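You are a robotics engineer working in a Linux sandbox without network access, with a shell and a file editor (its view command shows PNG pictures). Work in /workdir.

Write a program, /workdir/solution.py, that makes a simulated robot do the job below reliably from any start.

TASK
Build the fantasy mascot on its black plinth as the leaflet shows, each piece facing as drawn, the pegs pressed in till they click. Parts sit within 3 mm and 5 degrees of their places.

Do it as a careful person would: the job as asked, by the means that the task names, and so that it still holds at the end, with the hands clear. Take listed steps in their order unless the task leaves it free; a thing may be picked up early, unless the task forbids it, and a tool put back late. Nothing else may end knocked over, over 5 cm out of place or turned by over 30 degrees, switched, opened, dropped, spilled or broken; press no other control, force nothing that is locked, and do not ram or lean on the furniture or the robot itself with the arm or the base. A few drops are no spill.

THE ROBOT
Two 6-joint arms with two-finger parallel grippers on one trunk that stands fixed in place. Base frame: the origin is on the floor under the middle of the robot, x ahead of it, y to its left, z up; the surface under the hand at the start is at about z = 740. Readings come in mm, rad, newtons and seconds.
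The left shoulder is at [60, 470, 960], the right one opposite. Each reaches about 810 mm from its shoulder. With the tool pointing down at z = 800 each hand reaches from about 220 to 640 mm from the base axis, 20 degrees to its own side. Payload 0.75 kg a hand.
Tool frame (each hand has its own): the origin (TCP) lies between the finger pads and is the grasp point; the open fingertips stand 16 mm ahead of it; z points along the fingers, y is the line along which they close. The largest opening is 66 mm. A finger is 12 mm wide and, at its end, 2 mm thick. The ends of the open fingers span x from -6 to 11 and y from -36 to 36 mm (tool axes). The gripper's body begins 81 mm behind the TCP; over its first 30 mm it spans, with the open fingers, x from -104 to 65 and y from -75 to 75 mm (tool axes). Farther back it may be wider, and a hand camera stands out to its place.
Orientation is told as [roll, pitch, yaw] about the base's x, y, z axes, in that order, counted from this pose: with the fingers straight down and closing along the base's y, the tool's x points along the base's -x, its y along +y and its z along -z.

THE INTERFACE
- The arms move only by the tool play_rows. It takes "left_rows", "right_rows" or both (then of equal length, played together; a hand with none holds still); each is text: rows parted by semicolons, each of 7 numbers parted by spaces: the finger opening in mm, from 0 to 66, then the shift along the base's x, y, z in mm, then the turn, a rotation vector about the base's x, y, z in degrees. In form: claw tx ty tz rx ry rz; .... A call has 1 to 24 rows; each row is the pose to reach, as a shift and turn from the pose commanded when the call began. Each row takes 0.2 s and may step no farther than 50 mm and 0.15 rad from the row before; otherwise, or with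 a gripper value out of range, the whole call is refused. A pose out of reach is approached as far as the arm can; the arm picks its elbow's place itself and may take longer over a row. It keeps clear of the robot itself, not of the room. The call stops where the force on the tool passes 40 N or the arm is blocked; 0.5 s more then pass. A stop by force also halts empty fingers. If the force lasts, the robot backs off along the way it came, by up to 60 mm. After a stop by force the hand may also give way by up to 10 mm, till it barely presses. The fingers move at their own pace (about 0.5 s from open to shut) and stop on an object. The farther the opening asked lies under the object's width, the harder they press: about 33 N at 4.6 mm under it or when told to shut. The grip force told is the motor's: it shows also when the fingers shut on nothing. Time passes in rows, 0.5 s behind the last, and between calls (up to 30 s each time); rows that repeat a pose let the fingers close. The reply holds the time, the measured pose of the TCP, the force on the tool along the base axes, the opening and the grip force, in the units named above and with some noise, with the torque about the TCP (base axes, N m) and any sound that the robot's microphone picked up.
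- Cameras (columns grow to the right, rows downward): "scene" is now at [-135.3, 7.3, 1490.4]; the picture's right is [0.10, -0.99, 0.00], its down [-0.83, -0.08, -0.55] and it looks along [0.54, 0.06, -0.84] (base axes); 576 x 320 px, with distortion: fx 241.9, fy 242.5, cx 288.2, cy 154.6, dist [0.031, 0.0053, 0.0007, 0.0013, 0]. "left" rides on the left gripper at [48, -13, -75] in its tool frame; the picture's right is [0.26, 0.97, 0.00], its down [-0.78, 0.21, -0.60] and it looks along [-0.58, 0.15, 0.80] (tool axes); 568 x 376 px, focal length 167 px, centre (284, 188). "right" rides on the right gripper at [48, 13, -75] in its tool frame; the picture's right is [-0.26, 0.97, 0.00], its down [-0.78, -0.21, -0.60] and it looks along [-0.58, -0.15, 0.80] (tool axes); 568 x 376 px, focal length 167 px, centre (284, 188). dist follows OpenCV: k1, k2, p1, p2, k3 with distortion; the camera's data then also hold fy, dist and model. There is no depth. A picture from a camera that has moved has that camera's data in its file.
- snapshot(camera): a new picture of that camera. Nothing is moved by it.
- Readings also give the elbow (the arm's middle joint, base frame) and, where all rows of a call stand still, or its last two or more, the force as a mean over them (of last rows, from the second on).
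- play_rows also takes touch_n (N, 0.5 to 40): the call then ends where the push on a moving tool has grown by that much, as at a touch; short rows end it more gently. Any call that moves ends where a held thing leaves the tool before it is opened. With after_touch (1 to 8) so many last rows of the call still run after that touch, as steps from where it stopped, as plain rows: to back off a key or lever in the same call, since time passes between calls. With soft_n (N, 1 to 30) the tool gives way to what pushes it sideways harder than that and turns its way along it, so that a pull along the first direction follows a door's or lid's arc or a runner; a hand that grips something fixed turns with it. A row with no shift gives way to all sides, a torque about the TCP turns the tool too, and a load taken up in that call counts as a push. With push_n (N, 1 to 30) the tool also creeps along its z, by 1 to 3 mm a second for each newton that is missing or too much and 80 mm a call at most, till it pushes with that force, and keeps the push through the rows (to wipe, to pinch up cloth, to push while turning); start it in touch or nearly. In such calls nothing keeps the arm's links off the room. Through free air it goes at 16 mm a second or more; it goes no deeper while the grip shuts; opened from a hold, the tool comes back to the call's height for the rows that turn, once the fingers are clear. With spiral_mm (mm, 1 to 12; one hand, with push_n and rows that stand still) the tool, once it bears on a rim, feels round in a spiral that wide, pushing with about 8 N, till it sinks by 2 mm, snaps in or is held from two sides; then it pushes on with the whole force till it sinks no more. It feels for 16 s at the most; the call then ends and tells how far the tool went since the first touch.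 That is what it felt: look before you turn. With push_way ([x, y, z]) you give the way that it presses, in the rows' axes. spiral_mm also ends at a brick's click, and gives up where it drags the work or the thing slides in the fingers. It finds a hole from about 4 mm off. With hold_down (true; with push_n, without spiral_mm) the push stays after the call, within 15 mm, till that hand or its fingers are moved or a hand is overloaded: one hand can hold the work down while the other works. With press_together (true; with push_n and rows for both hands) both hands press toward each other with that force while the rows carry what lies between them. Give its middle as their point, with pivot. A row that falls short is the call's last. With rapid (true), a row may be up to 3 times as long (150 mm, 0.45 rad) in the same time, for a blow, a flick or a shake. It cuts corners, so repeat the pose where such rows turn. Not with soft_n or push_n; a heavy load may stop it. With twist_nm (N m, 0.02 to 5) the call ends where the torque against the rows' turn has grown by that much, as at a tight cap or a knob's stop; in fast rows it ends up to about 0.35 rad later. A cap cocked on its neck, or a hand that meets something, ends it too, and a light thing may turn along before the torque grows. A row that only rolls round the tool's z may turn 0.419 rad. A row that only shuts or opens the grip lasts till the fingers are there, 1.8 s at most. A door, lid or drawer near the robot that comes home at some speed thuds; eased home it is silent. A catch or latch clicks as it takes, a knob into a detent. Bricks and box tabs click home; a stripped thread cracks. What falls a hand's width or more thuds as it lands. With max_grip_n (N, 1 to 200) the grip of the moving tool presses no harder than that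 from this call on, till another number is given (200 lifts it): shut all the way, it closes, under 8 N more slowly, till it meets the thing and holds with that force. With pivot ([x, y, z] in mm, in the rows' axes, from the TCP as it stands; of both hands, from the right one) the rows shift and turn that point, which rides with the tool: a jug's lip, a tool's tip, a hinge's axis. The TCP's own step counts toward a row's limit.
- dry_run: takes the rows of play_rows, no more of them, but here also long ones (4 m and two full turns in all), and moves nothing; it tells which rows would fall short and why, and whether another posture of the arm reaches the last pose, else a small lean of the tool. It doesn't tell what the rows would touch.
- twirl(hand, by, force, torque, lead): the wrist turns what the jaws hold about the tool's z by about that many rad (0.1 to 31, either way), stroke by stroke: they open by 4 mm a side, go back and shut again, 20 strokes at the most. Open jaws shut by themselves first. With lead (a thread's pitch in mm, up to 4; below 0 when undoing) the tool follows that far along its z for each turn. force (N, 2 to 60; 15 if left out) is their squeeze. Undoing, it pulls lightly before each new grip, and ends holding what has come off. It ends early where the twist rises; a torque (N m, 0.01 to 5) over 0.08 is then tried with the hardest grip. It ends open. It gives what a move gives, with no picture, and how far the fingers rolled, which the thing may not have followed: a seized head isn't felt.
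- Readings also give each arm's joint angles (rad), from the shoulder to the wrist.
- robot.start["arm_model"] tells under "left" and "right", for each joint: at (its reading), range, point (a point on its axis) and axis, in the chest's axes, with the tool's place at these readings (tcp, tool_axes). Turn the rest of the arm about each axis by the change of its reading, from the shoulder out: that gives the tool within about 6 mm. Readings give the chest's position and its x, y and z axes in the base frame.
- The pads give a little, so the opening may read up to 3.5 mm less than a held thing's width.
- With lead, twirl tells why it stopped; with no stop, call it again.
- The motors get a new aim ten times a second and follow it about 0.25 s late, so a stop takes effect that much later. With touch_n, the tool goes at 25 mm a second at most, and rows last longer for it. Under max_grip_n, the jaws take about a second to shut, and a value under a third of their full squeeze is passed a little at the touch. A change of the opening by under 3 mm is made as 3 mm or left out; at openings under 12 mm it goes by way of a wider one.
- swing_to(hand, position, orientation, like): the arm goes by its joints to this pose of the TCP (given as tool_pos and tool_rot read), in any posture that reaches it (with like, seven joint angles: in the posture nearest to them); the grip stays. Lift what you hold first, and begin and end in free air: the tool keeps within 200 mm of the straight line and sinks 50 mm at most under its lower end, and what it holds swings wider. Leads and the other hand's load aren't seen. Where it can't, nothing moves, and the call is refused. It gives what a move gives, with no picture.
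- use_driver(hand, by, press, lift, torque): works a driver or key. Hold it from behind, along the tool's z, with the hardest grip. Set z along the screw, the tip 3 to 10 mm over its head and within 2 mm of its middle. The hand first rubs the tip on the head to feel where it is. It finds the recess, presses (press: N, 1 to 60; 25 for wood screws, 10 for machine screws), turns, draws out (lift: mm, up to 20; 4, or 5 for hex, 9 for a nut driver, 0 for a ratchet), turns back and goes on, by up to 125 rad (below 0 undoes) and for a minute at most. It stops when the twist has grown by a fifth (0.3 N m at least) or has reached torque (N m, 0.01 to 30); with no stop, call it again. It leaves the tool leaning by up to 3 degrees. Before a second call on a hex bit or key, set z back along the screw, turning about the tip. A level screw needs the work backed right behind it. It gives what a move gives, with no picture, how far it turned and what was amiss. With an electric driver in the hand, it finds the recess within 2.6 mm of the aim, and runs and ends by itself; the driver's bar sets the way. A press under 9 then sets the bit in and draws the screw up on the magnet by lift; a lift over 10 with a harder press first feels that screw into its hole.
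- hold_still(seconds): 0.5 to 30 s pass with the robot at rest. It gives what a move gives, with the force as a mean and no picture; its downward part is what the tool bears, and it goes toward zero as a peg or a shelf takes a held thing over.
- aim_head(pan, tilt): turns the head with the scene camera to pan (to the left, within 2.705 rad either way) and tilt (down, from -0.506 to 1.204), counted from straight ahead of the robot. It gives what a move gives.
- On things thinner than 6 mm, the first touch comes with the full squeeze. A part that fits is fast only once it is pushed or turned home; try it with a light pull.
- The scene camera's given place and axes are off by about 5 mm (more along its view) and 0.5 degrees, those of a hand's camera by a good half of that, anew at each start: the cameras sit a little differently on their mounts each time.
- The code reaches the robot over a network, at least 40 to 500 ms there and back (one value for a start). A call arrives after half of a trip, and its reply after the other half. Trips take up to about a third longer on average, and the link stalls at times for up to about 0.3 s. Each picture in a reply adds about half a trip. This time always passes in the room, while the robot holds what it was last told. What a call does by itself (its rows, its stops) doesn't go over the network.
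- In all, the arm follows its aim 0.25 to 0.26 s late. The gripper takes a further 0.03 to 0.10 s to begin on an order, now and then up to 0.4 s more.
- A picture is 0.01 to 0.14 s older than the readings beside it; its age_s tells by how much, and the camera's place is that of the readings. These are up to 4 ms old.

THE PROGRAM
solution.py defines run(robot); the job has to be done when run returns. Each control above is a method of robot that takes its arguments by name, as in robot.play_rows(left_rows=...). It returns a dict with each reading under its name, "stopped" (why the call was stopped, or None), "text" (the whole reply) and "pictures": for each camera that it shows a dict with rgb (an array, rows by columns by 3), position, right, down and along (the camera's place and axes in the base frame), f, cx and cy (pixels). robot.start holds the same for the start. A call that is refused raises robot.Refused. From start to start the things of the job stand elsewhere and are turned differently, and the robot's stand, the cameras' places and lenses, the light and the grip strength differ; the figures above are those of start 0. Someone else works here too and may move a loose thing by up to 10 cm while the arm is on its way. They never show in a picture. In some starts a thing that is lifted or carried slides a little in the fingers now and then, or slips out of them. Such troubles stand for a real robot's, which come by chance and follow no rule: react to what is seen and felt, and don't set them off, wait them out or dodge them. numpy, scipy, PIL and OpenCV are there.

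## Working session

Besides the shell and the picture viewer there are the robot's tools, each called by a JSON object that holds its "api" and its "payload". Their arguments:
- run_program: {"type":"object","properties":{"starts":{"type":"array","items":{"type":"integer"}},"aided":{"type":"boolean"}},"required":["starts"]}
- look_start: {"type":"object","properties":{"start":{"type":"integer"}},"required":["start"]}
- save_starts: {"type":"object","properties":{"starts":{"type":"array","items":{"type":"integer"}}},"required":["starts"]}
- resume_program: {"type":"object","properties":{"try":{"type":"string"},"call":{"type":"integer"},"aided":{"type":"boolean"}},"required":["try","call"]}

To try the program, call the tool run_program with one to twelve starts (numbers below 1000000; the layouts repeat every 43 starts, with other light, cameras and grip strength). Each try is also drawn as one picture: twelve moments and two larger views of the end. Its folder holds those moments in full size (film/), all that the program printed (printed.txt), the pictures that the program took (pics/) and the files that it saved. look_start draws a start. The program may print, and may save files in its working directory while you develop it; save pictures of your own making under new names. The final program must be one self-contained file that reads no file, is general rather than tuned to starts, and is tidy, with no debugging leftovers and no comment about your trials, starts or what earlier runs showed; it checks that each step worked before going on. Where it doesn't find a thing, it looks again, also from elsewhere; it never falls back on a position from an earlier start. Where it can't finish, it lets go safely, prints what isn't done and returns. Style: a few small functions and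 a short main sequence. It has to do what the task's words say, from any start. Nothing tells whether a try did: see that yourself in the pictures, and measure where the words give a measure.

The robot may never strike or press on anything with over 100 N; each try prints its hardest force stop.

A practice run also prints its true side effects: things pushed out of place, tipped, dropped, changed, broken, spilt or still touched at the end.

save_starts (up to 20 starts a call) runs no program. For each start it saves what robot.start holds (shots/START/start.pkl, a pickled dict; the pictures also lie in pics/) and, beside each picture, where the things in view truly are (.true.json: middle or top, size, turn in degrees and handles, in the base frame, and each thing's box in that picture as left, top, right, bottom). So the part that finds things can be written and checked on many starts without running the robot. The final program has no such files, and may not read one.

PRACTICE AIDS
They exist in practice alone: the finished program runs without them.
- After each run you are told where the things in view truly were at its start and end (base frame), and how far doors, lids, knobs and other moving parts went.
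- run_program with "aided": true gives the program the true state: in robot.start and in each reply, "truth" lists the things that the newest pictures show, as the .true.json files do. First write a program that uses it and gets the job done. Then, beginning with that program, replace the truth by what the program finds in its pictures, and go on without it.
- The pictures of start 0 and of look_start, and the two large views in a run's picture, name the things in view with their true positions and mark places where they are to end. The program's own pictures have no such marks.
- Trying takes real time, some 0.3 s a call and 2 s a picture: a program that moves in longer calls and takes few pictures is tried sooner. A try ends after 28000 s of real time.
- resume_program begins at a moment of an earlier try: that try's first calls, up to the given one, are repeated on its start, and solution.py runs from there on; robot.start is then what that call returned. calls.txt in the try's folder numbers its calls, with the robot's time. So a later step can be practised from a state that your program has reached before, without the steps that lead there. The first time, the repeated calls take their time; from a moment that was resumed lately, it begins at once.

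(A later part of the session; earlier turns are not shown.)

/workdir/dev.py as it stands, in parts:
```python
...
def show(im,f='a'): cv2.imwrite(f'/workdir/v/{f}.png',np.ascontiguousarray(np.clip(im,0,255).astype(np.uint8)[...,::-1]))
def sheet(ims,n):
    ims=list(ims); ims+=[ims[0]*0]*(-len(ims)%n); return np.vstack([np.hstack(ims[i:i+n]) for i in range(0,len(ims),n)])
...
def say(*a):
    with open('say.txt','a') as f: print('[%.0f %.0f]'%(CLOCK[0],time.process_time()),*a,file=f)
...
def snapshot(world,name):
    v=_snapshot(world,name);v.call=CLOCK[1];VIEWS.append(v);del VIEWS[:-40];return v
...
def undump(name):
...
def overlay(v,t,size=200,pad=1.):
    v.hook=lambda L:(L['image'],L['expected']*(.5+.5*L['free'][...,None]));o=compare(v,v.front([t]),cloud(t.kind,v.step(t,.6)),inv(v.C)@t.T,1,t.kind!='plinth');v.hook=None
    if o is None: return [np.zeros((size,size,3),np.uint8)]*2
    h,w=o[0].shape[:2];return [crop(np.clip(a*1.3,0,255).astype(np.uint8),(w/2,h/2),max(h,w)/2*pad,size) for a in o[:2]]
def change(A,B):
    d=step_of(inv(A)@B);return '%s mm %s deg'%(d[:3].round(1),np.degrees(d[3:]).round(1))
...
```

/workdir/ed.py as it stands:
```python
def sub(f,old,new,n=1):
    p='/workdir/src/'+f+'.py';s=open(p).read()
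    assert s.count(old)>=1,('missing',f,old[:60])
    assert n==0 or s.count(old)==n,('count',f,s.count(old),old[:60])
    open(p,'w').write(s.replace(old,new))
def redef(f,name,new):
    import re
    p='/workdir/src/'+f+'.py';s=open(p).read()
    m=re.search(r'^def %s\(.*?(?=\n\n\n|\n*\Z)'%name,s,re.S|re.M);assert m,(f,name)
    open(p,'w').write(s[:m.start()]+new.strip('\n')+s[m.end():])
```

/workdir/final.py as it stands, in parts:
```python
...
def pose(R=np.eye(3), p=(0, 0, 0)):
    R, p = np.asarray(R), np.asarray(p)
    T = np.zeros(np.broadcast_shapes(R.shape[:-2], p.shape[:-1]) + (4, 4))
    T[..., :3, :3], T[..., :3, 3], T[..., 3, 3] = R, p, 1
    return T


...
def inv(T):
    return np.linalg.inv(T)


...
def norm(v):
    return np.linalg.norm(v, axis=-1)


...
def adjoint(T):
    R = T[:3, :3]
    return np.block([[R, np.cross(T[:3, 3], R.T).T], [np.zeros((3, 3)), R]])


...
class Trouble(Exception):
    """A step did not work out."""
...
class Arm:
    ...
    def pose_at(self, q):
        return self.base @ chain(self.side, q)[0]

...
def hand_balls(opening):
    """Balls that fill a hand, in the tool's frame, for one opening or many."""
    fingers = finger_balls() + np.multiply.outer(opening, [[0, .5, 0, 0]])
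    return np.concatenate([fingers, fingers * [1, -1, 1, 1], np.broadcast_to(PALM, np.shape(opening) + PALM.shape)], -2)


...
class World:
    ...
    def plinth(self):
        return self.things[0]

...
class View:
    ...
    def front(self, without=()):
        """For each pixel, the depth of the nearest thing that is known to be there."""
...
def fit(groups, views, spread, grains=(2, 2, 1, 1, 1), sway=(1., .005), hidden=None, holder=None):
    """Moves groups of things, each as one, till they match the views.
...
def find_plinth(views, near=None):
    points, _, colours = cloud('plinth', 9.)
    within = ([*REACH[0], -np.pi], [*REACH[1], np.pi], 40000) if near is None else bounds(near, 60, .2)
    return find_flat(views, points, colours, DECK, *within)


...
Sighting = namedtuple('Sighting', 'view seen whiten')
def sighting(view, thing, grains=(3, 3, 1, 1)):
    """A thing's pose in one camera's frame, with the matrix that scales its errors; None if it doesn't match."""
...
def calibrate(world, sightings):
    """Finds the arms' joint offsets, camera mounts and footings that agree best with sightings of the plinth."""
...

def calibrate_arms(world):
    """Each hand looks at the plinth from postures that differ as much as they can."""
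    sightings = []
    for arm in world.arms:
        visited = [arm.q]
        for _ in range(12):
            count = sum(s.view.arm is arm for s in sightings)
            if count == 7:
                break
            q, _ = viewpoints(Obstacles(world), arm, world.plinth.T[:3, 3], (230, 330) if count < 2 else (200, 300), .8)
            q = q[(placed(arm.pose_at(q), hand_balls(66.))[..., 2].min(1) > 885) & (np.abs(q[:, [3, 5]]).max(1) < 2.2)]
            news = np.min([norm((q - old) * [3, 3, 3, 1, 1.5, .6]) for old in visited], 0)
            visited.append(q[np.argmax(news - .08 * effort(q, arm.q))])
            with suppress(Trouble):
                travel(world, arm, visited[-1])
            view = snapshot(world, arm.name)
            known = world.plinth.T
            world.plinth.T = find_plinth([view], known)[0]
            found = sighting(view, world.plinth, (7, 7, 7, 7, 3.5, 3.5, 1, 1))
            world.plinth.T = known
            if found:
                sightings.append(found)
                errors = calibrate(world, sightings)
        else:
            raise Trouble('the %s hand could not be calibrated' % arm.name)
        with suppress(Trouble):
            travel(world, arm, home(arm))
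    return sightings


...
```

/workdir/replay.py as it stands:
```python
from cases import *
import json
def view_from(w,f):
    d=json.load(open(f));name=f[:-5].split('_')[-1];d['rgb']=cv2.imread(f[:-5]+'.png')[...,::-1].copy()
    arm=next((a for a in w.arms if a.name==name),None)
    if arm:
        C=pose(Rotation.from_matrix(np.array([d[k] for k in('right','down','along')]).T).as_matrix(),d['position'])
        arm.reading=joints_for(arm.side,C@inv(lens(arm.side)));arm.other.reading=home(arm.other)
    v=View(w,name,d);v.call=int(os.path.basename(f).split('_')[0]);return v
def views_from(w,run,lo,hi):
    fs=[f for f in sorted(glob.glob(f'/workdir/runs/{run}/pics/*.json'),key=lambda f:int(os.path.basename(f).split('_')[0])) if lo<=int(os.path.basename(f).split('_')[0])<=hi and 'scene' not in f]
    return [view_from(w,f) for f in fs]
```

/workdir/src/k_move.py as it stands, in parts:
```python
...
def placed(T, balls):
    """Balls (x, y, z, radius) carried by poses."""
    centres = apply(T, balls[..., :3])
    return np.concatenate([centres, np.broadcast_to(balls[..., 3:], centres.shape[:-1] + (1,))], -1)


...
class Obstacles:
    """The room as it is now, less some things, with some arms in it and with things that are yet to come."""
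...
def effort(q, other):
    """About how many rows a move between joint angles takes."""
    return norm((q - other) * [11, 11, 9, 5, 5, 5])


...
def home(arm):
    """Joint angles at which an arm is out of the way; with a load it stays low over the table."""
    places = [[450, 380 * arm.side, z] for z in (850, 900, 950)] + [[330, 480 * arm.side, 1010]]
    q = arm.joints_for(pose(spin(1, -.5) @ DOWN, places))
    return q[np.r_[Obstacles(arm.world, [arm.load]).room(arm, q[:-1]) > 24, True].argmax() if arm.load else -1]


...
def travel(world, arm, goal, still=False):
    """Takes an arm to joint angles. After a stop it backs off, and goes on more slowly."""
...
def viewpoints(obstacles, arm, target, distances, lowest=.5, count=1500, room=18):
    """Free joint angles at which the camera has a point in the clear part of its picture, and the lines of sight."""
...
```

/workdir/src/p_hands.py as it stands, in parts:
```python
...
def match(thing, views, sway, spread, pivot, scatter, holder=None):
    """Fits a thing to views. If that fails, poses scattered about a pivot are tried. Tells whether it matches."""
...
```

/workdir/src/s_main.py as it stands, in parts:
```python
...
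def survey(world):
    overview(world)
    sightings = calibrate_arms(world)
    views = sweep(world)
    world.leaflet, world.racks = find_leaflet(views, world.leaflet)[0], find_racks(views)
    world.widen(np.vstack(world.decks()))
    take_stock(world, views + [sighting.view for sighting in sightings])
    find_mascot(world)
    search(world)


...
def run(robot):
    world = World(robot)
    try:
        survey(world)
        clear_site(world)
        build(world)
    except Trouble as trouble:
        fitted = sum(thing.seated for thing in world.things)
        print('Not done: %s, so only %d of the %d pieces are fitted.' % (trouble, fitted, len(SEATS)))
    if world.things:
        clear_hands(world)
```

```bash
cd /workdir && cat src/h_view.py
```

```text
# ---------------------------------------------------------------- pictures

Fit = namedtuple('Fit', 'misfit pixels covariance frames')


class View:
    """A picture with the table's colour made grey, and the camera's pose."""

    def __init__(self, world, name, picture):
        self.world, self.f = world, picture['f']
        self.centre = np.array([picture['cx'], picture['cy']])
        self.image = picture['rgb']
        axes = Rotation.from_matrix(np.array([picture[k] for k in ('right', 'down', 'along')]).T).as_matrix()
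        self.C = pose(axes, picture['position'])
        self.arm, self.hands = next((arm for arm in world.arms if arm.name == name), None), []
        if self.arm:
            self.arm.note_pose(self.C @ inv(lens(self.arm.side)))
            self.reading = self.arm.reading
            self.hands = [(arm, arm.reading, arm.opening) for arm in world.arms]
            self.recalibrate()
        else:
            K = np.array([[self.f, 0, self.centre[0]], [0, picture.get('fy', self.f), self.centre[1]], [0, 0, 1]])
            self.image = cv2.undistort(self.image, K, np.array(picture.get('dist', np.zeros(5))))
        pixels = self.image[:150:3, ::3].reshape(-1, 3).astype(float)
        top = pixels.max(1)
        dull = (top - pixels.min(1) < .3 * top) & (top > 70) & (top < 245)
        greys = world.greys[name]
        if len(greys) < 15 and (dull.mean() > .3 or not greys):
            greys.append(np.median(pixels[dull], 0))
        self.gain = (150 / np.median(greys, 0)).astype(np.float32)

    def recalibrate(self):
        self.tool = self.arm.pose_at(self.reading + self.arm.offset)
        self.C = self.tool @ self.arm.lens

    @lru_cache(maxsize=16)
    def level(self, scale):
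        image = self.image if scale == 1 else cv2.resize(self.image, None, fx=1 / scale, fy=1 / scale,
                                                         interpolation=cv2.INTER_AREA)
        return image * self.gain

    def project(self, points):
        """Pixel places and depths of points in the base frame."""
        X = apply(inv(self.C), points)
        return X[..., :2] / np.maximum(X[..., 2:], 3) * self.f + self.centre - .5, X[..., 2]

    def drift(self, arm):
        """The move that takes what a hand holds now back to where it was in this picture."""
        return next((arm.pose_at(reading + arm.offset) @ inv(arm.tool) for each, reading, _ in self.hands if each is arm), pose())

    def sample(self, image, points, outside=0):
        """An image's values where a 2D array of points shows."""
        uv = self.project(points)[0].astype(np.float32)
        return cv2.remap(image, uv, None, cv2.INTER_LINEAR, borderValue=[outside] * 4)

    def fill(self, image, corners, value):
        """Paints where the convex solid with these corners shows."""
        uv, depth = self.project(corners)
        if depth.max(initial=0) > 5:
            cv2.fillConvexPoly(image, cv2.convexHull(np.clip(uv, -9000, 9000).round().astype(np.int32)), float(value))

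    def paint(self):
        """The coloured pixels, and these with the gaps between them filled."""
        mask = vivid(blur(self.level(1), .6))
        return mask, shrink(grow(mask, 5), 5)

    def hand_depths(self, arm, reading, opening):
        """Where a hand shows, and how far off. The place of the other hand is less sure: what is dull near it counts too."""
        depths, tool = np.full(self.image.shape[:2], 1e4, np.float32), arm.pose_at(reading + arm.offset)
        solids = [apply(tool, solid) for solid in hand_solids(opening)[:-3 if arm is self.arm else None]]
        for depth, solid in sorted(((self.project(s)[1].mean(), s) for s in solids), key=lambda pair: -pair[0]):
            if depth > 0:
                self.fill(depths, solid, depth - 4)
        if arm is not self.arm and depths.min() < 300:
            doubt = 2 * int(5 * self.f / max(norm(tool[:3, 3] - self.C[:3, 3]), 80)) + 1
            depths = np.where(self.paint()[1] > 0, depths, shrink(depths, doubt))
        return depths

    def front(self, without=()):
        """For each pixel, the depth of the nearest thing that is known to be there."""
        front = np.full(self.image.shape[:2], 1e4, np.float32)
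        for hand in self.hands:
            front = np.minimum(front, self.hand_depths(*hand))
        rows, columns = np.ogrid[:front.shape[0], :front.shape[1]]
        a, b, c = self.C[2, :3]
        fall = -(a * (columns + .5 - self.centre[0]) + b * (rows + .5 - self.centre[1])) / self.f - c
        decks = np.zeros(front.shape, np.uint8)
        for corners in self.world.decks():
            self.fill(decks, corners, 1)
        depth = (self.C[2, 3] - DECK + 2) / np.maximum(fall, 1e-3)
        front = np.where(decks > 0, np.minimum(front, depth), front).astype(np.float32)
        if self.arm:
            front[self.blacks() > 0] = 0
        for thing in self.world.things[1:]:
            if thing not in without:
                self.cover(front, thing)
        return front

    def blacks(self):
        """Where large black things other than the plinth show: parts of the robot."""
        red, green, blue = cv2.split(blur(self.level(1), 1))
        top = cv2.max(cv2.max(red, green), blue)
        black = ((top < 62) & (top - cv2.min(cv2.min(red, green), blue) < 14)).astype(np.uint8)
        self.fill(black, apply(self.world.plinth.T, box((-150, 150), (-100, 100), (0, -22))), 0)
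        return grow(shrink(black, 13), 9)

    def step(self, thing, pixels):
        """The spacing of a model's points at which they lie about so many pixels apart."""
        depth = np.sort(self.project(apply(thing.T, cloud(thing.kind, 4.)[0][::9]))[1])
        depth = max(depth[len(depth) // 5], 45)
        return float(2 ** (np.round(2 * np.log2(depth / self.f * pixels)) / 2))

    def cover(self, front, thing):
        h, w = front.shape
        uv, depth = self.project(thing.points(4.))
        if not ((depth > 10) & (np.abs(uv - [w / 2, h / 2]) < [w / 2, h / 2]).all(1)).any():
            return
        uv, depth = self.project(thing.points(min(self.step(thing, 2), 4.)))
        u, v = uv.round().astype(int).T
        i = (depth > 10) & (u >= 0) & (u < w) & (v >= 0) & (v < h)
        nearest = np.full(h * w, 1e4, np.float32)
        np.minimum.at(nearest, v[i] * w + u[i], depth[i])
        np.minimum(front, shrink(nearest.reshape(h, w), 4), out=front)


def snapshot(world, name):
    return View(world, name, world.robot.snapshot(camera=name)['pictures'][name])


def doubt_depth(kind, T, H, g):
    """Normal equations for the pose T that allow for an error of the distance, as one picture tells it poorly."""
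    ray = np.r_[apply(T, middle_of(kind)) @ T[:3, :3], 0, 0, 0] * .6 / length_of(kind)
    along = H @ ray / (1 + ray @ H @ ray)
    return H - np.outer(along, H @ ray), g - along * (ray @ g)


def fit(groups, views, spread, grains=(2, 2, 1, 1, 1), sway=(1., .005), hidden=None, holder=None):
    """Moves groups of things, each as one, till they match the views.

    spread (mm, rad) tells for each group how far off it may be, sway the same for the cameras;
    grains are the sizes of a pixel, round by round. The first group rides with the holder, if one is given.
    Returns for each group its misfit and the information on its pose, taken at its first thing.
    """
    n = len(groups)
    frames = [group[0].T @ shift(*middle_of(group[0].kind)) for group in groups]
    priors = block_diag(*[weight(*s) for s in spread], *[weight(*s) for s in np.broadcast_to(sway, (len(views), 2))])
    fronts = {(view, thing): hidden[v] if hidden else view.front([thing])
              for v, view in enumerate(views) for group in groups for thing in group}
    total, cameras = np.zeros(len(priors)), [view.C for view in views]
    for grain in grains:
        H, g, sums = priors.copy(), -priors @ total, np.zeros((3, n))
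        for (k, group), (v, view) in product(enumerate(groups), enumerate(views)):
            for thing in group:
                T = inv(cameras[v]) @ view.drift(None if k else holder) @ thing.T
                level = int(np.clip(grain * view.f / max(apply(T, middle_of(thing.kind))[2], 40) + .3, 1, 4))
                model = cloud(thing.kind, view.step(thing, .65 * level))
                found = compare(view, fronts[view, thing], model, T, level, thing.kind != 'plinth')
                if found:
                    J = np.zeros((6, len(priors)))
                    J[:, 6 * k:6 * k + 6] = adjoint(inv(thing.T) @ frames[k])
                    J[:, 6 * (n + v):6 * (n + v) + 6] = -adjoint(inv(T))
                    normal, pull = doubt_depth(thing.kind, T, *found[:2])
                    H, g = H + J.T @ normal @ J, g + J.T @ pull
                    sums[:, k] += found[2] * found[3] ** .5, found[3] ** .5, found[3]
        step = 1.3 * np.linalg.solve(H, g)
        total += step
        moves = step_pose(step.reshape(-1, 6))
        for k, group in enumerate(groups):
            for thing in group:
                thing.T = frames[k] @ moves[k] @ inv(frames[k]) @ thing.T
            frames[k] = frames[k] @ moves[k]
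        cameras = [C @ move for C, move in zip(cameras, moves[n:])]
    return Fit(np.where(sums[2] > 0, sums[0] / np.maximum(sums[1], 1), 1), sums[2], inv(H), frames)
```

```bash
cd /workdir && cat > t9.py <<'E'
from replay import *
w=undump('runs/050_start182/end.pkl')[0]
print(w.plinth.T, [a.offset for a in w.arms],w.greys)
V=views_from(w,'050_start182',7,40)
ims=[]
for v in V:
    known=w.plinth.T
    T,sc=find_plinth([v],known);w.plinth.T=T
    r=fit([[w.plinth]],[v],[(20,.2)],(7,7,7,7,3.5,3.5,1,1),sway=(.35,.002))
    print(v.call,'%.2f'%sc,change(known,T),r.misfit,r.pixels,change(known,w.plinth.T))
    ims+=overlay(v,w.plinth,240)
    w.plinth.T=known
show(sheet(ims,6))
E
python3 t9.py
```

```text
[[   0.011    1.       0.     427.748]
 [  -1.       0.011    0.    -113.645]
 [   0.       0.       1.     762.   ]
 [   0.       0.       0.       1.   ]] [array([ 0.   , -0.001, -0.003, -0.042, -0.029,  0.066]), array([-0.,  0.,  0.,  0.,  0.,  0.])] {'scene': [array([180., 175., 161.])], 'left': [array([176., 167., 148.]), array([179., 171., 157.]), array([161., 156., 144.]), array([183., 172., 151.]), array([177., 168., 150.]), array([182., 172., 153.]), array([178., 169., 150.]), array([186., 178., 157.]), array([180., 171., 151.]), array([174., 165., 146.]), array([172., 164., 145.]), array([180.5, 172. , 153. ])], 'right': []}
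9 0.85 [-1.2 -0.   0. ] mm [ 0.  0. -0.] deg [0.058] [4171.] [ 0.   0.9 -1.4] mm [ 0.4 -0.3 -0.2] deg
11 0.95 [-0.4  0.1  0. ] mm [0.  0.  0.2] deg [0.063] [4910.] [-0.3  0.3 -0.2] mm [ 0.2 -0.   0.1] deg
15 0.92 [-0.2 -0.4  0. ] mm [0. 0. 0.] deg [0.088] [5356.] [ 0.1 -0.   0.2] mm [-0.1 -0.  -0. ] deg
17 0.94 [-0.4  0.1  0. ] mm [ 0.   0.  -0.1] deg [0.065] [3611.] [-0.1  0.1  0. ] mm [0.1 0.1 0.1] deg
20 0.95 [-0.4 -0.2  0. ] mm [0.  0.  0.1] deg [0.055] [3975.] [-0.4 -0.1  0.2] mm [0.  0.2 0. ] deg
22 0.94 [-0.3  0.2  0. ] mm [ 0.   0.  -0.1] deg [0.062] [2913.] [-0.2  0.2 -0.1] mm [ 0.1 -0.  -0. ] deg
25 0.88 [-0.3  0.3  0. ] mm [0.  0.  0.2] deg [0.093] [5248.] [-0.   0.3  0.4] mm [0.1 0.7 0. ] deg
27 0.95 [-0.1  0.1  0. ] mm [0.  0.  0.3] deg [0.072] [6658.] [ 0.1  0.2 -0.5] mm [0.1 0.1 0. ] deg
29 0.95 [0.2 0.2 0. ] mm [ 0.   0.  -0.1] deg [0.07] [5884.] [ 0.   0.3 -0.4] mm [ 0.4 -0.1 -0. ] deg
32 0.94 [-0.1 -0.1  0. ] mm [ 0.   0.  -0.2] deg [0.068] [4327.] [-0.3 -0.1 -0.1] mm [ 0.2 -0.2 -0.1] deg
35 0.88 [ 0.4 -0.1  0. ] mm [ 0.   0.  -0.3] deg [0.176] [5961.] [ 0.7  0.1 -0.3] mm [-0.1 -0.4  0.1] deg
37 0.89 [-0.7 -0.5  0. ] mm [ 0.   0.  -0.2] deg [0.076] [6780.] [-0.6 -0.3  0.4] mm [-0.1  0.2  0.1] deg
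```

View /workdir/v/a.png

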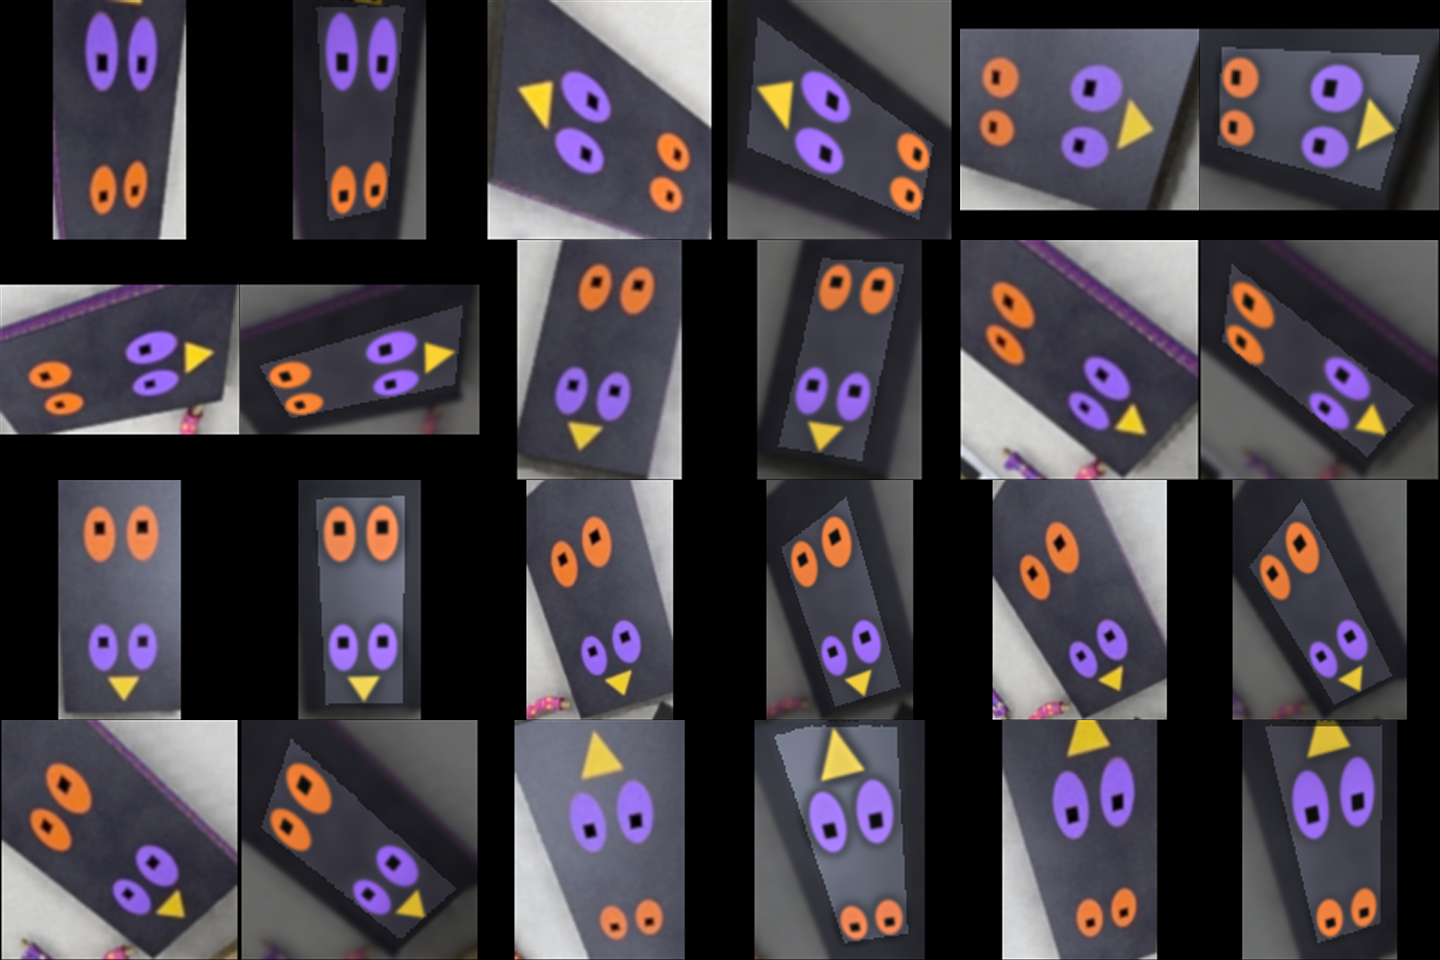

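```bash
cd /workdir && cat > t9.py <<'E'
from replay import *
w=undump('runs/050_start182/end.pkl')[0]
for a in w.arms: a.offset=np.zeros(6);a.mount=np.zeros(6);a.base=pose()
v=view_from(w,'runs/050_start182/pics/006_scene.json');w.plinth.T,sc=find_plinth([v]);print(w.plinth.T[:3,3],sc)
fs=sorted(glob.glob('runs/050_start182/pics/0*_left.json'))[1:]
ims=[];S=[]
for f in fs:
    v=view_from(w,f)
    known=w.plinth.T
    T,sc=find_plinth([v],known);w.plinth.T=T
    r=fit([[w.plinth]],[v],[(20,.2)],(7,7,7,7,3.5,3.5,1,1),sway=(.35,.002))
    print(v.call,'%.2f'%sc,change(known,T),r.misfit,r.pixels,change(known,w.plinth.T))
    ims+=overlay(v,w.plinth,240)
    w.plinth.T=T
    s=sighting(v,w.plinth,(7,7,7,7,3.5,3.5,1,1));w.plinth.T=known
    if s: S.append(s);print('   ',calibrate(w,S).round(1),w.arms[0].offset,w.plinth.T[:3,3])
show(sheet(ims,6))
E
python3 t9.py
```

```text
[ 414.683 -120.011  762.   ] 0.9373854
9 0.84 [-18.3  -9.7   0. ] mm [ 0.  0. -4.] deg [0.916] [4663.] [-16.6  -5.4  -6.6] mm [-0.3 -0.4 -4.4] deg
11 0.93 [-25.2   6.1   0. ] mm [ 0.   0.  -1.4] deg [0.602] [5107.] [-22.1   8.9  -6.3] mm [-0.6  1.8 -0.9] deg
15 0.86 [ 8.  -3.7  0. ] mm [ 0.   0.  -2.8] deg [0.088] [5352.] [ 0.8 -3.2 11.5] mm [ 0.2 -1.8 -2.8] deg
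    [0.1] [-0.     0.004  0.004 -0.027  0.012  0.005] [ 407.896 -110.682  762.   ]
17 0.92 [-16.9   5.2   0. ] mm [ 0.   0.  -1.3] deg [0.939] [3847.] [-14.7   5.    1. ] mm [-0.9 -0.4 -1.4] deg
20 0.92 [-8.6  2.8  0. ] mm [0.  0.  0.5] deg [1.] [0.] [-7.3  3.1  2.7] mm [-0.   0.1  0.5] deg
22 0.91 [-17.6  13.6   0. ] mm [ 0.   0.  -0.6] deg [0.609] [2191.] [-16.1  18.5  -5.2] mm [1.6 3.5 2.8] deg
25 0.87 [-8.   6.4  0. ] mm [0.  0.  0.3] deg [0.065] [1866.] [-6.9  6.5 -8.8] mm [-2.   5.8  0.1] deg
    [0.5 1.5] [ 0.     0.004 -0.    -0.032 -0.023  0.05 ] [ 424.008 -113.003  762.   ]
27 0.95 [-2.4 -0.5  0. ] mm [0.  0.  0.2] deg [0.065] [4670.] [-1.5  0.6 -3.5] mm [-0.1  1.1  0.2] deg
    [0.8 1.3 0.7] [-0.     0.004 -0.007 -0.038 -0.034  0.076] [ 431.211 -116.291  762.   ]
29 0.95 [ 0.6 -1.2  0. ] mm [0.  0.  0.1] deg [0.07] [5885.] [ 0.7 -0.9 -0.9] mm [ 0.6 -0.5 -0.2] deg
    [0.8 1.4 1.3 1.5] [ 0.     0.002 -0.005 -0.04  -0.029  0.064] [ 428.186 -114.491  762.   ]
32 0.94 [-0.2 -1.2  0. ] mm [0. 0. 0.] deg [0.068] [4328.] [-0.3 -0.8 -0.6] mm [ 0.1 -0.1 -0.2] deg
    [0.7 1.5 1.4 1.2 0.9] [-0.     0.001 -0.003 -0.042 -0.028  0.062] [ 427.852 -113.597  762.   ]
35 0.89 [ 0.1 -0.8  0. ] mm [0.  0.  0.1] deg [0.176] [5961.] [ 0.5 -0.3 -0.3] mm [-0.  -0.3  0.2] deg
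    [0.8 1.6 1.5 1.3 1.  1. ] [ 0.    -0.001 -0.003 -0.041 -0.027  0.062] [ 427.304 -113.17   762.   ]
37 0.89 [-1.   0.2  0. ] mm [0.  0.  0.4] deg [0.076] [6780.] [-0.8 -0.3  0.4] mm [-0.1  0.5  0.2] deg
    [0.6 1.5 1.5 1.4 1.3 1.4 1.4] [ 0.    -0.001 -0.003 -0.042 -0.029  0.066] [ 427.732 -113.647  762.   ]
```

```bash
cd /workdir && grep -n "front(" src/*.py | cut -c1-190; grep -n "sighting(" src/*.py | cut -c1-170; cat src/g_world.py
```

```text
src/h_view.py:79:    def front(self, without=()):
src/h_view.py:147:    fronts = {(view, thing): hidden[v] if hidden else view.front([thing])
src/i_find.py:38:        images.append(np.dstack([blur(image, max(sigma - .7, .5)), view.front(view.world.things) > 100]).astype(np.float32))
src/i_find.py:121:        free = (view.front(view.world.things) > 100) & (grow(vivid(image), 3) == 0)
src/m_search.py:27:        self.view, self.front = view, view.front(world.things)
src/p_hands.py:67:    start, fronts = thing.T, [view.front([thing]) for view in views]
src/p_hands.py:126:    free = (racked & (view.sample(shrink(view.front(), 7), grid) > view.project(grid)[1] - 8)).astype(np.float32)
src/i_find.py:141:def sighting(view, thing, grains=(3, 3, 1, 1)):
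src/l_survey.py:38:            found = sighting(view, world.plinth, (7, 7, 7, 7, 3.5, 3.5, 1, 1))
# ---------------------------------------------------------------- what is where

TABLE, DECK = 740., 762.
# Sections of a finger: z, x from, x to, y from, y to (y counts from half the opening).
FINGER = np.array([[16, -2, 10, 0, 2], [0, -4.5, 12, 1, 8.5], [-38, -16, 20, 6, 22], [-47, -20, 23, 7, 25.5],
                   [-57, -22, 25, 7.5, 25.5], [-62, -20, 20, 8, 30], [-75, -20, 20, 8, 30]])
FINGER_Z = np.array([15, 12.5, 9.5, 6, 2, -3, -9, -16, -24, -33, -43, -53, -66])
# The rest of a hand as balls: x, y, z, radius.
PALM = np.array([[0, y, -92, 26] for y in range(-57, 58, 19)] + [[46, y, -90, 22] for y in (-13, 13)]
                + [[-35, 0, -115, 26], [-55, 0, -112, 26], [0, 0, -130, 38], [0, 0, -165, 38], [0, 0, -200, 38]]
                + [[x, y, z, 19] for x in (-68, -88) for y in (-9, 9) for z in (-97, -117)], float)


def finger_section(z):
    return [np.interp(-z, -FINGER[:, 0], column) for column in FINGER.T[1:]]


def finger_balls():
    x0, x1, y0, y1 = finger_section(FINGER_Z)
    r = (y1 - y0) / 2
    return np.vstack([np.c_[x0 + r + (x1 - x0 - 2 * r) * k, y0 + r, FINGER_Z, r] for k in np.linspace(0, 1, 3)])


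def hand_balls(opening):
    """Balls that fill a hand, in the tool's frame, for one opening or many."""
    fingers = finger_balls() + np.multiply.outer(opening, [[0, .5, 0, 0]])
    return np.concatenate([fingers, fingers * [1, -1, 1, 1], np.broadcast_to(PALM, np.shape(opening) + PALM.shape)], -2)


def hand_solids(opening):
    """Corners of the convex blocks that a hand hides things behind."""
    levels = (17, 11, 5, -2, -12, -24, -38, -47, -57, -75)
    sections = []
    for z in levels:
        x0, x1, y0, y1 = finger_section(z)
        rim = (17 - z) / 25
        sections.append(box((x0 - rim, x1 + rim), np.array([y0 - rim / 2, y1 + rim]) + opening / 2, [z]))
    slices = [np.vstack(pair) * [1, side, 1] for pair in zip(sections, sections[1:]) for side in (1, -1)]
    return slices + [box((-22, 22), (-77, 77), (-72, -112)), box((-106, -20), (-28, 28), (-80, -135)),
                     box((-35, 35), (-35, 35), (-112, -220)), box((22, 67), (-30, 30), (-72, -110))]


class Thing:
    def __init__(self, kind, T):
        self.kind, self.T, self.seated = kind, T, False

    def points(self, step=2.):
        return apply(self.T, cloud(self.kind, step)[0])

    @property
    def middle(self):
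        points = self.points(4.)
        return (points.min(0) + points.max(0)) / 2


class World:
    """The arms, the pieces with the plinth first, and the outlines of the racks and of the leaflet."""

    def __init__(self, robot):
        self.robot, self.clicks = robot, 0
        left, right = self.arms = [Arm(self, name) for name in SIDES]
        left.other, right.other = right, left
        self.things, self.racks, self.leaflet, self.clutter = [], [], None, np.zeros((0, 3))
        self.greys = {name: [] for name in ('scene', *SIDES)}
        self.extent = np.array([[400., -300], [450, 300]])

    def call(self, control, **arguments):
        """Works one of the robot's controls, and takes note of the readings and the sounds."""
        try:
            reply = getattr(self.robot, control)(**arguments)
        except self.robot.Refused as refusal:
            raise Trouble('a move was refused') from refusal
        self.clicks += str(reply.get('heard')).count('snap')
        for arm in self.arms:
            arm.note(reply)
        return reply

    def widen(self, places):
        """Takes note that the table reaches to these places."""
        places = np.r_[self.extent, places[:, :2]]
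        self.extent = np.array([places.min(0), places.max(0)])

    @property
    def plinth(self):
        return self.things[0]

    def decks(self):
        """Corners of the tops of the plinth and of the racks."""
        return self.racks + [apply(thing.T, [[-105, -55, 0], [105, -55, 0], [105, 55, 0], [-105, 55, 0]])
                             for thing in self.things[:1]]

    def blocks(self):
        """The plinth and the racks as the planes round them."""
        return [planes_of(np.r_[top, top - 100 * UP]) for top in self.decks()]
```

```bash
cd /workdir && cat > e.py <<'E'
from ed import *
redef('i_find','sighting','''def sighting(view, plinth):
    """The plinth's pose in one camera's frame, with the matrix that scales its errors; None if it doesn't match."""
    before, plinth.T = plinth.T, find_plinth([view], plinth.T)[0]
    result = fit([[plinth]], [view], [(20, .2)], (7, 7, 7, 7, 3.5, 3.5, 1, 1), (.35, .002), [view.front() + 30])
    seen, plinth.T = inv(view.C) @ plinth.T, before
    if result.misfit[0] < .35 and result.pixels[0] > 300:
        to_middle = adjoint(inv(result.frames[0]) @ view.C @ seen)
        return Sighting(view, seen, np.linalg.inv(np.linalg.cholesky(result.covariance[:6, :6])) @ to_middle)
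''')
redef('l_survey','calibrate_arms','''def calibrate_arms(world):
    """Each hand looks at the plinth from postures that differ as much as they can."""
    sightings = []
    for arm in world.arms:
        visited, count = [arm.q], 0
        while count < 7 and len(visited) < 18:
            q, _ = viewpoints(Obstacles(world), arm, world.plinth.T[:3, 3], (230, 330) if count < 2 else (200, 300), .8)
            q = q[(placed(arm.pose_at(q), hand_balls(66.))[..., 2].min(1) > 885) & (np.abs(q[:, [3, 5]]).max(1) < 2.2)]
            news = np.min([norm((q - old) * [3, 3, 3, 1, 1.5, .6]) for old in visited], 0)
            visited.append(q[np.argmax(news - .08 * effort(q, arm.q))])
            with suppress(Trouble):
                travel(world, arm, visited[-1])
            found = sighting(snapshot(world, arm.name), world.plinth)
            if found:
                sightings, count = sightings + [found], count + 1
                errors = calibrate(world, sightings)
        if count < 4:
            raise Trouble('the %s hand could not be calibrated' % arm.name)
        with suppress(Trouble):
            travel(world, arm, home(arm))
        say('calibration', len(visited) - 1, errors.round(1), arm.offset, arm.mount, world.plinth.T[:3, 3])  # DEV
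    return sightings
''')
sub('s_main','''    except Trouble as trouble:
        fitted''','''    except (Trouble, ValueError) as trouble:
        fitted''')
E
python3 e.py; cat > t9.py <<'E'
from replay import *
w=undump('runs/050_start182/end.pkl')[0]
for a in w.arms: a.offset=np.zeros(6);a.mount=np.zeros(6);a.base=pose()
v=view_from(w,'runs/050_start182/pics/006_scene.json');w.plinth.T,sc=find_plinth([v]);print(w.plinth.T[:3,3],sc)
fs=sorted(glob.glob('runs/050_start182/pics/0*_left.json'))[1:]
ims=[];S=[]
for f in fs:
    v=view_from(w,f)
    s=sighting(v,w.plinth)
    print(v.call,bool(s))
    if s: S.append(s);print('   ',calibrate(w,S).round(1),w.arms[0].offset,w.plinth.T[:3,3])
E
python3 t9.py; cat scr.py
```

```text
[ 414.683 -120.011  762.   ] 0.9373854
9 True
    [0.1] [-0.    -0.005 -0.006 -0.017 -0.042  0.02 ] [ 422.023 -121.662  762.   ]
11 True
    [1.6 1.2] [-0.    -0.004  0.003 -0.042 -0.027  0.071] [ 427.728 -110.573  762.   ]
15 True
    [1.9 1.1 0.7] [-0.    -0.003 -0.002 -0.044 -0.028  0.067] [ 427.517 -112.673  762.   ]
17 True
    [2.  1.  0.8 0.5] [-0.    -0.004 -0.001 -0.042 -0.028  0.069] [ 427.473 -112.588  762.   ]
20 True
    [2.1 0.9 0.9 0.5 1. ] [-0.    -0.003 -0.001 -0.043 -0.029  0.069] [ 427.527 -112.889  762.   ]
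22 True
    [2.1 0.9 0.9 0.6 1.  0.5] [ 0.    -0.003 -0.002 -0.042 -0.029  0.068] [ 427.4   -112.959  762.   ]
25 True
    [2.2 1.  0.9 0.5 0.8 0.4 1.7] [ 0.    -0.002 -0.003 -0.042 -0.029  0.066] [ 427.56  -113.561  762.   ]
27 True
    [2.1 1.  1.  0.6 0.8 0.4 1.7 0.5] [ 0.    -0.002 -0.003 -0.042 -0.029  0.066] [ 427.528 -113.618  762.   ]
29 True
    [2.  1.  1.  0.7 0.8 0.3 1.7 0.5 1.2] [-0.    -0.002 -0.003 -0.042 -0.029  0.065] [ 427.341 -113.557  762.   ]
32 True
    [2.  1.1 1.  0.8 0.9 0.2 1.8 0.6 1.1 1.1] [-0.    -0.002 -0.003 -0.042 -0.029  0.065] [ 427.217 -113.411  762.   ]
35 True
    [1.9 1.2 1.  0.8 0.8 0.3 1.8 0.5 1.1 1.1 1.2] [ 0.    -0.003 -0.003 -0.042 -0.028  0.066] [ 427.39 -113.32  762.  ]
37 True
    [2.1 1.1 0.8 0.7 0.8 0.2 1.7 0.6 1.2 1.2 1.4 1.5] [ 0.    -0.003 -0.003 -0.042 -0.029  0.065] [ 427.442 -113.57   762.   ]
# after medium runs: missing pieces and dear plans
from dev import *
for run in sys.argv[1:]:
    w=undump(f'runs/{run}/site.pkl')[0];out=[]
    for seat in SEATS:
        c=loose_of(w,seat.kind)
        if not c: out.append(seat.kind+' MISSING');t=Thing(seat.kind,np.eye(4));w.things.append(t)
        else:
            P=sorted([(p[0],p,t) for t in c[:2] for p in plan_picks(w,t,goal_of(w,seat))[:1]],key=lambda x:x[0]);t=P[0][2] if P else c[0]
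            if not P or P[0][0]>12: out.append('%s %s'%(seat.kind,'%s%d %.0f'%(P[0][1][1].name[0],P[0][1][3],P[0][0]) if P else 'NONE '+str(t.middle.round())))
        t.T=goal_of(w,seat);t.seated=True
    print(run,int(run.split('start')[1])%43,', '.join(out))
```

```bash
cd /workdir && ls runs | tail -15; R=($(ls runs | grep -E "^0(49|50)_" | grep -v 182)); time (python3 scr.py ${R[@]:0:7} > s1.txt 2>&1 & python3 scr.py ${R[@]:7} > s2.txt 2>&1; wait); cat s1.txt s2.txt
```

```text
048_start47
049_start177
049_start180
049_start181
049_start185
049_start195
049_start211
050_start178
050_start179
050_start182
050_start183
050_start186
050_start187
050_start192
050_start194
049_start177 5 body NONE [408. 228. 772.], flame r2 13, left horn r1 15, left wing r2 21
049_start180 8 left ear l2 14, right wing r2 16
049_start181 9 
049_start185 13 hind leg l1 13, left horn NONE [ 308. -246.  745.]
049_start195 23 hind leg l1 12, right ear r2 12
049_start211 39 left horn MISSING, left wing r1 19
050_start178 6 
050_start179 7 left wing r2 18
050_start183 11 right wing r1 16
050_start186 14 right horn NONE [ 541. -212.  751.], left wing r2 12
050_start187 15 right wing r1 15
050_start192 20 
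050_start194 22 right wing r2 12
real	4m5.598s
user	7m15.750s
sys	0m1.752s
```

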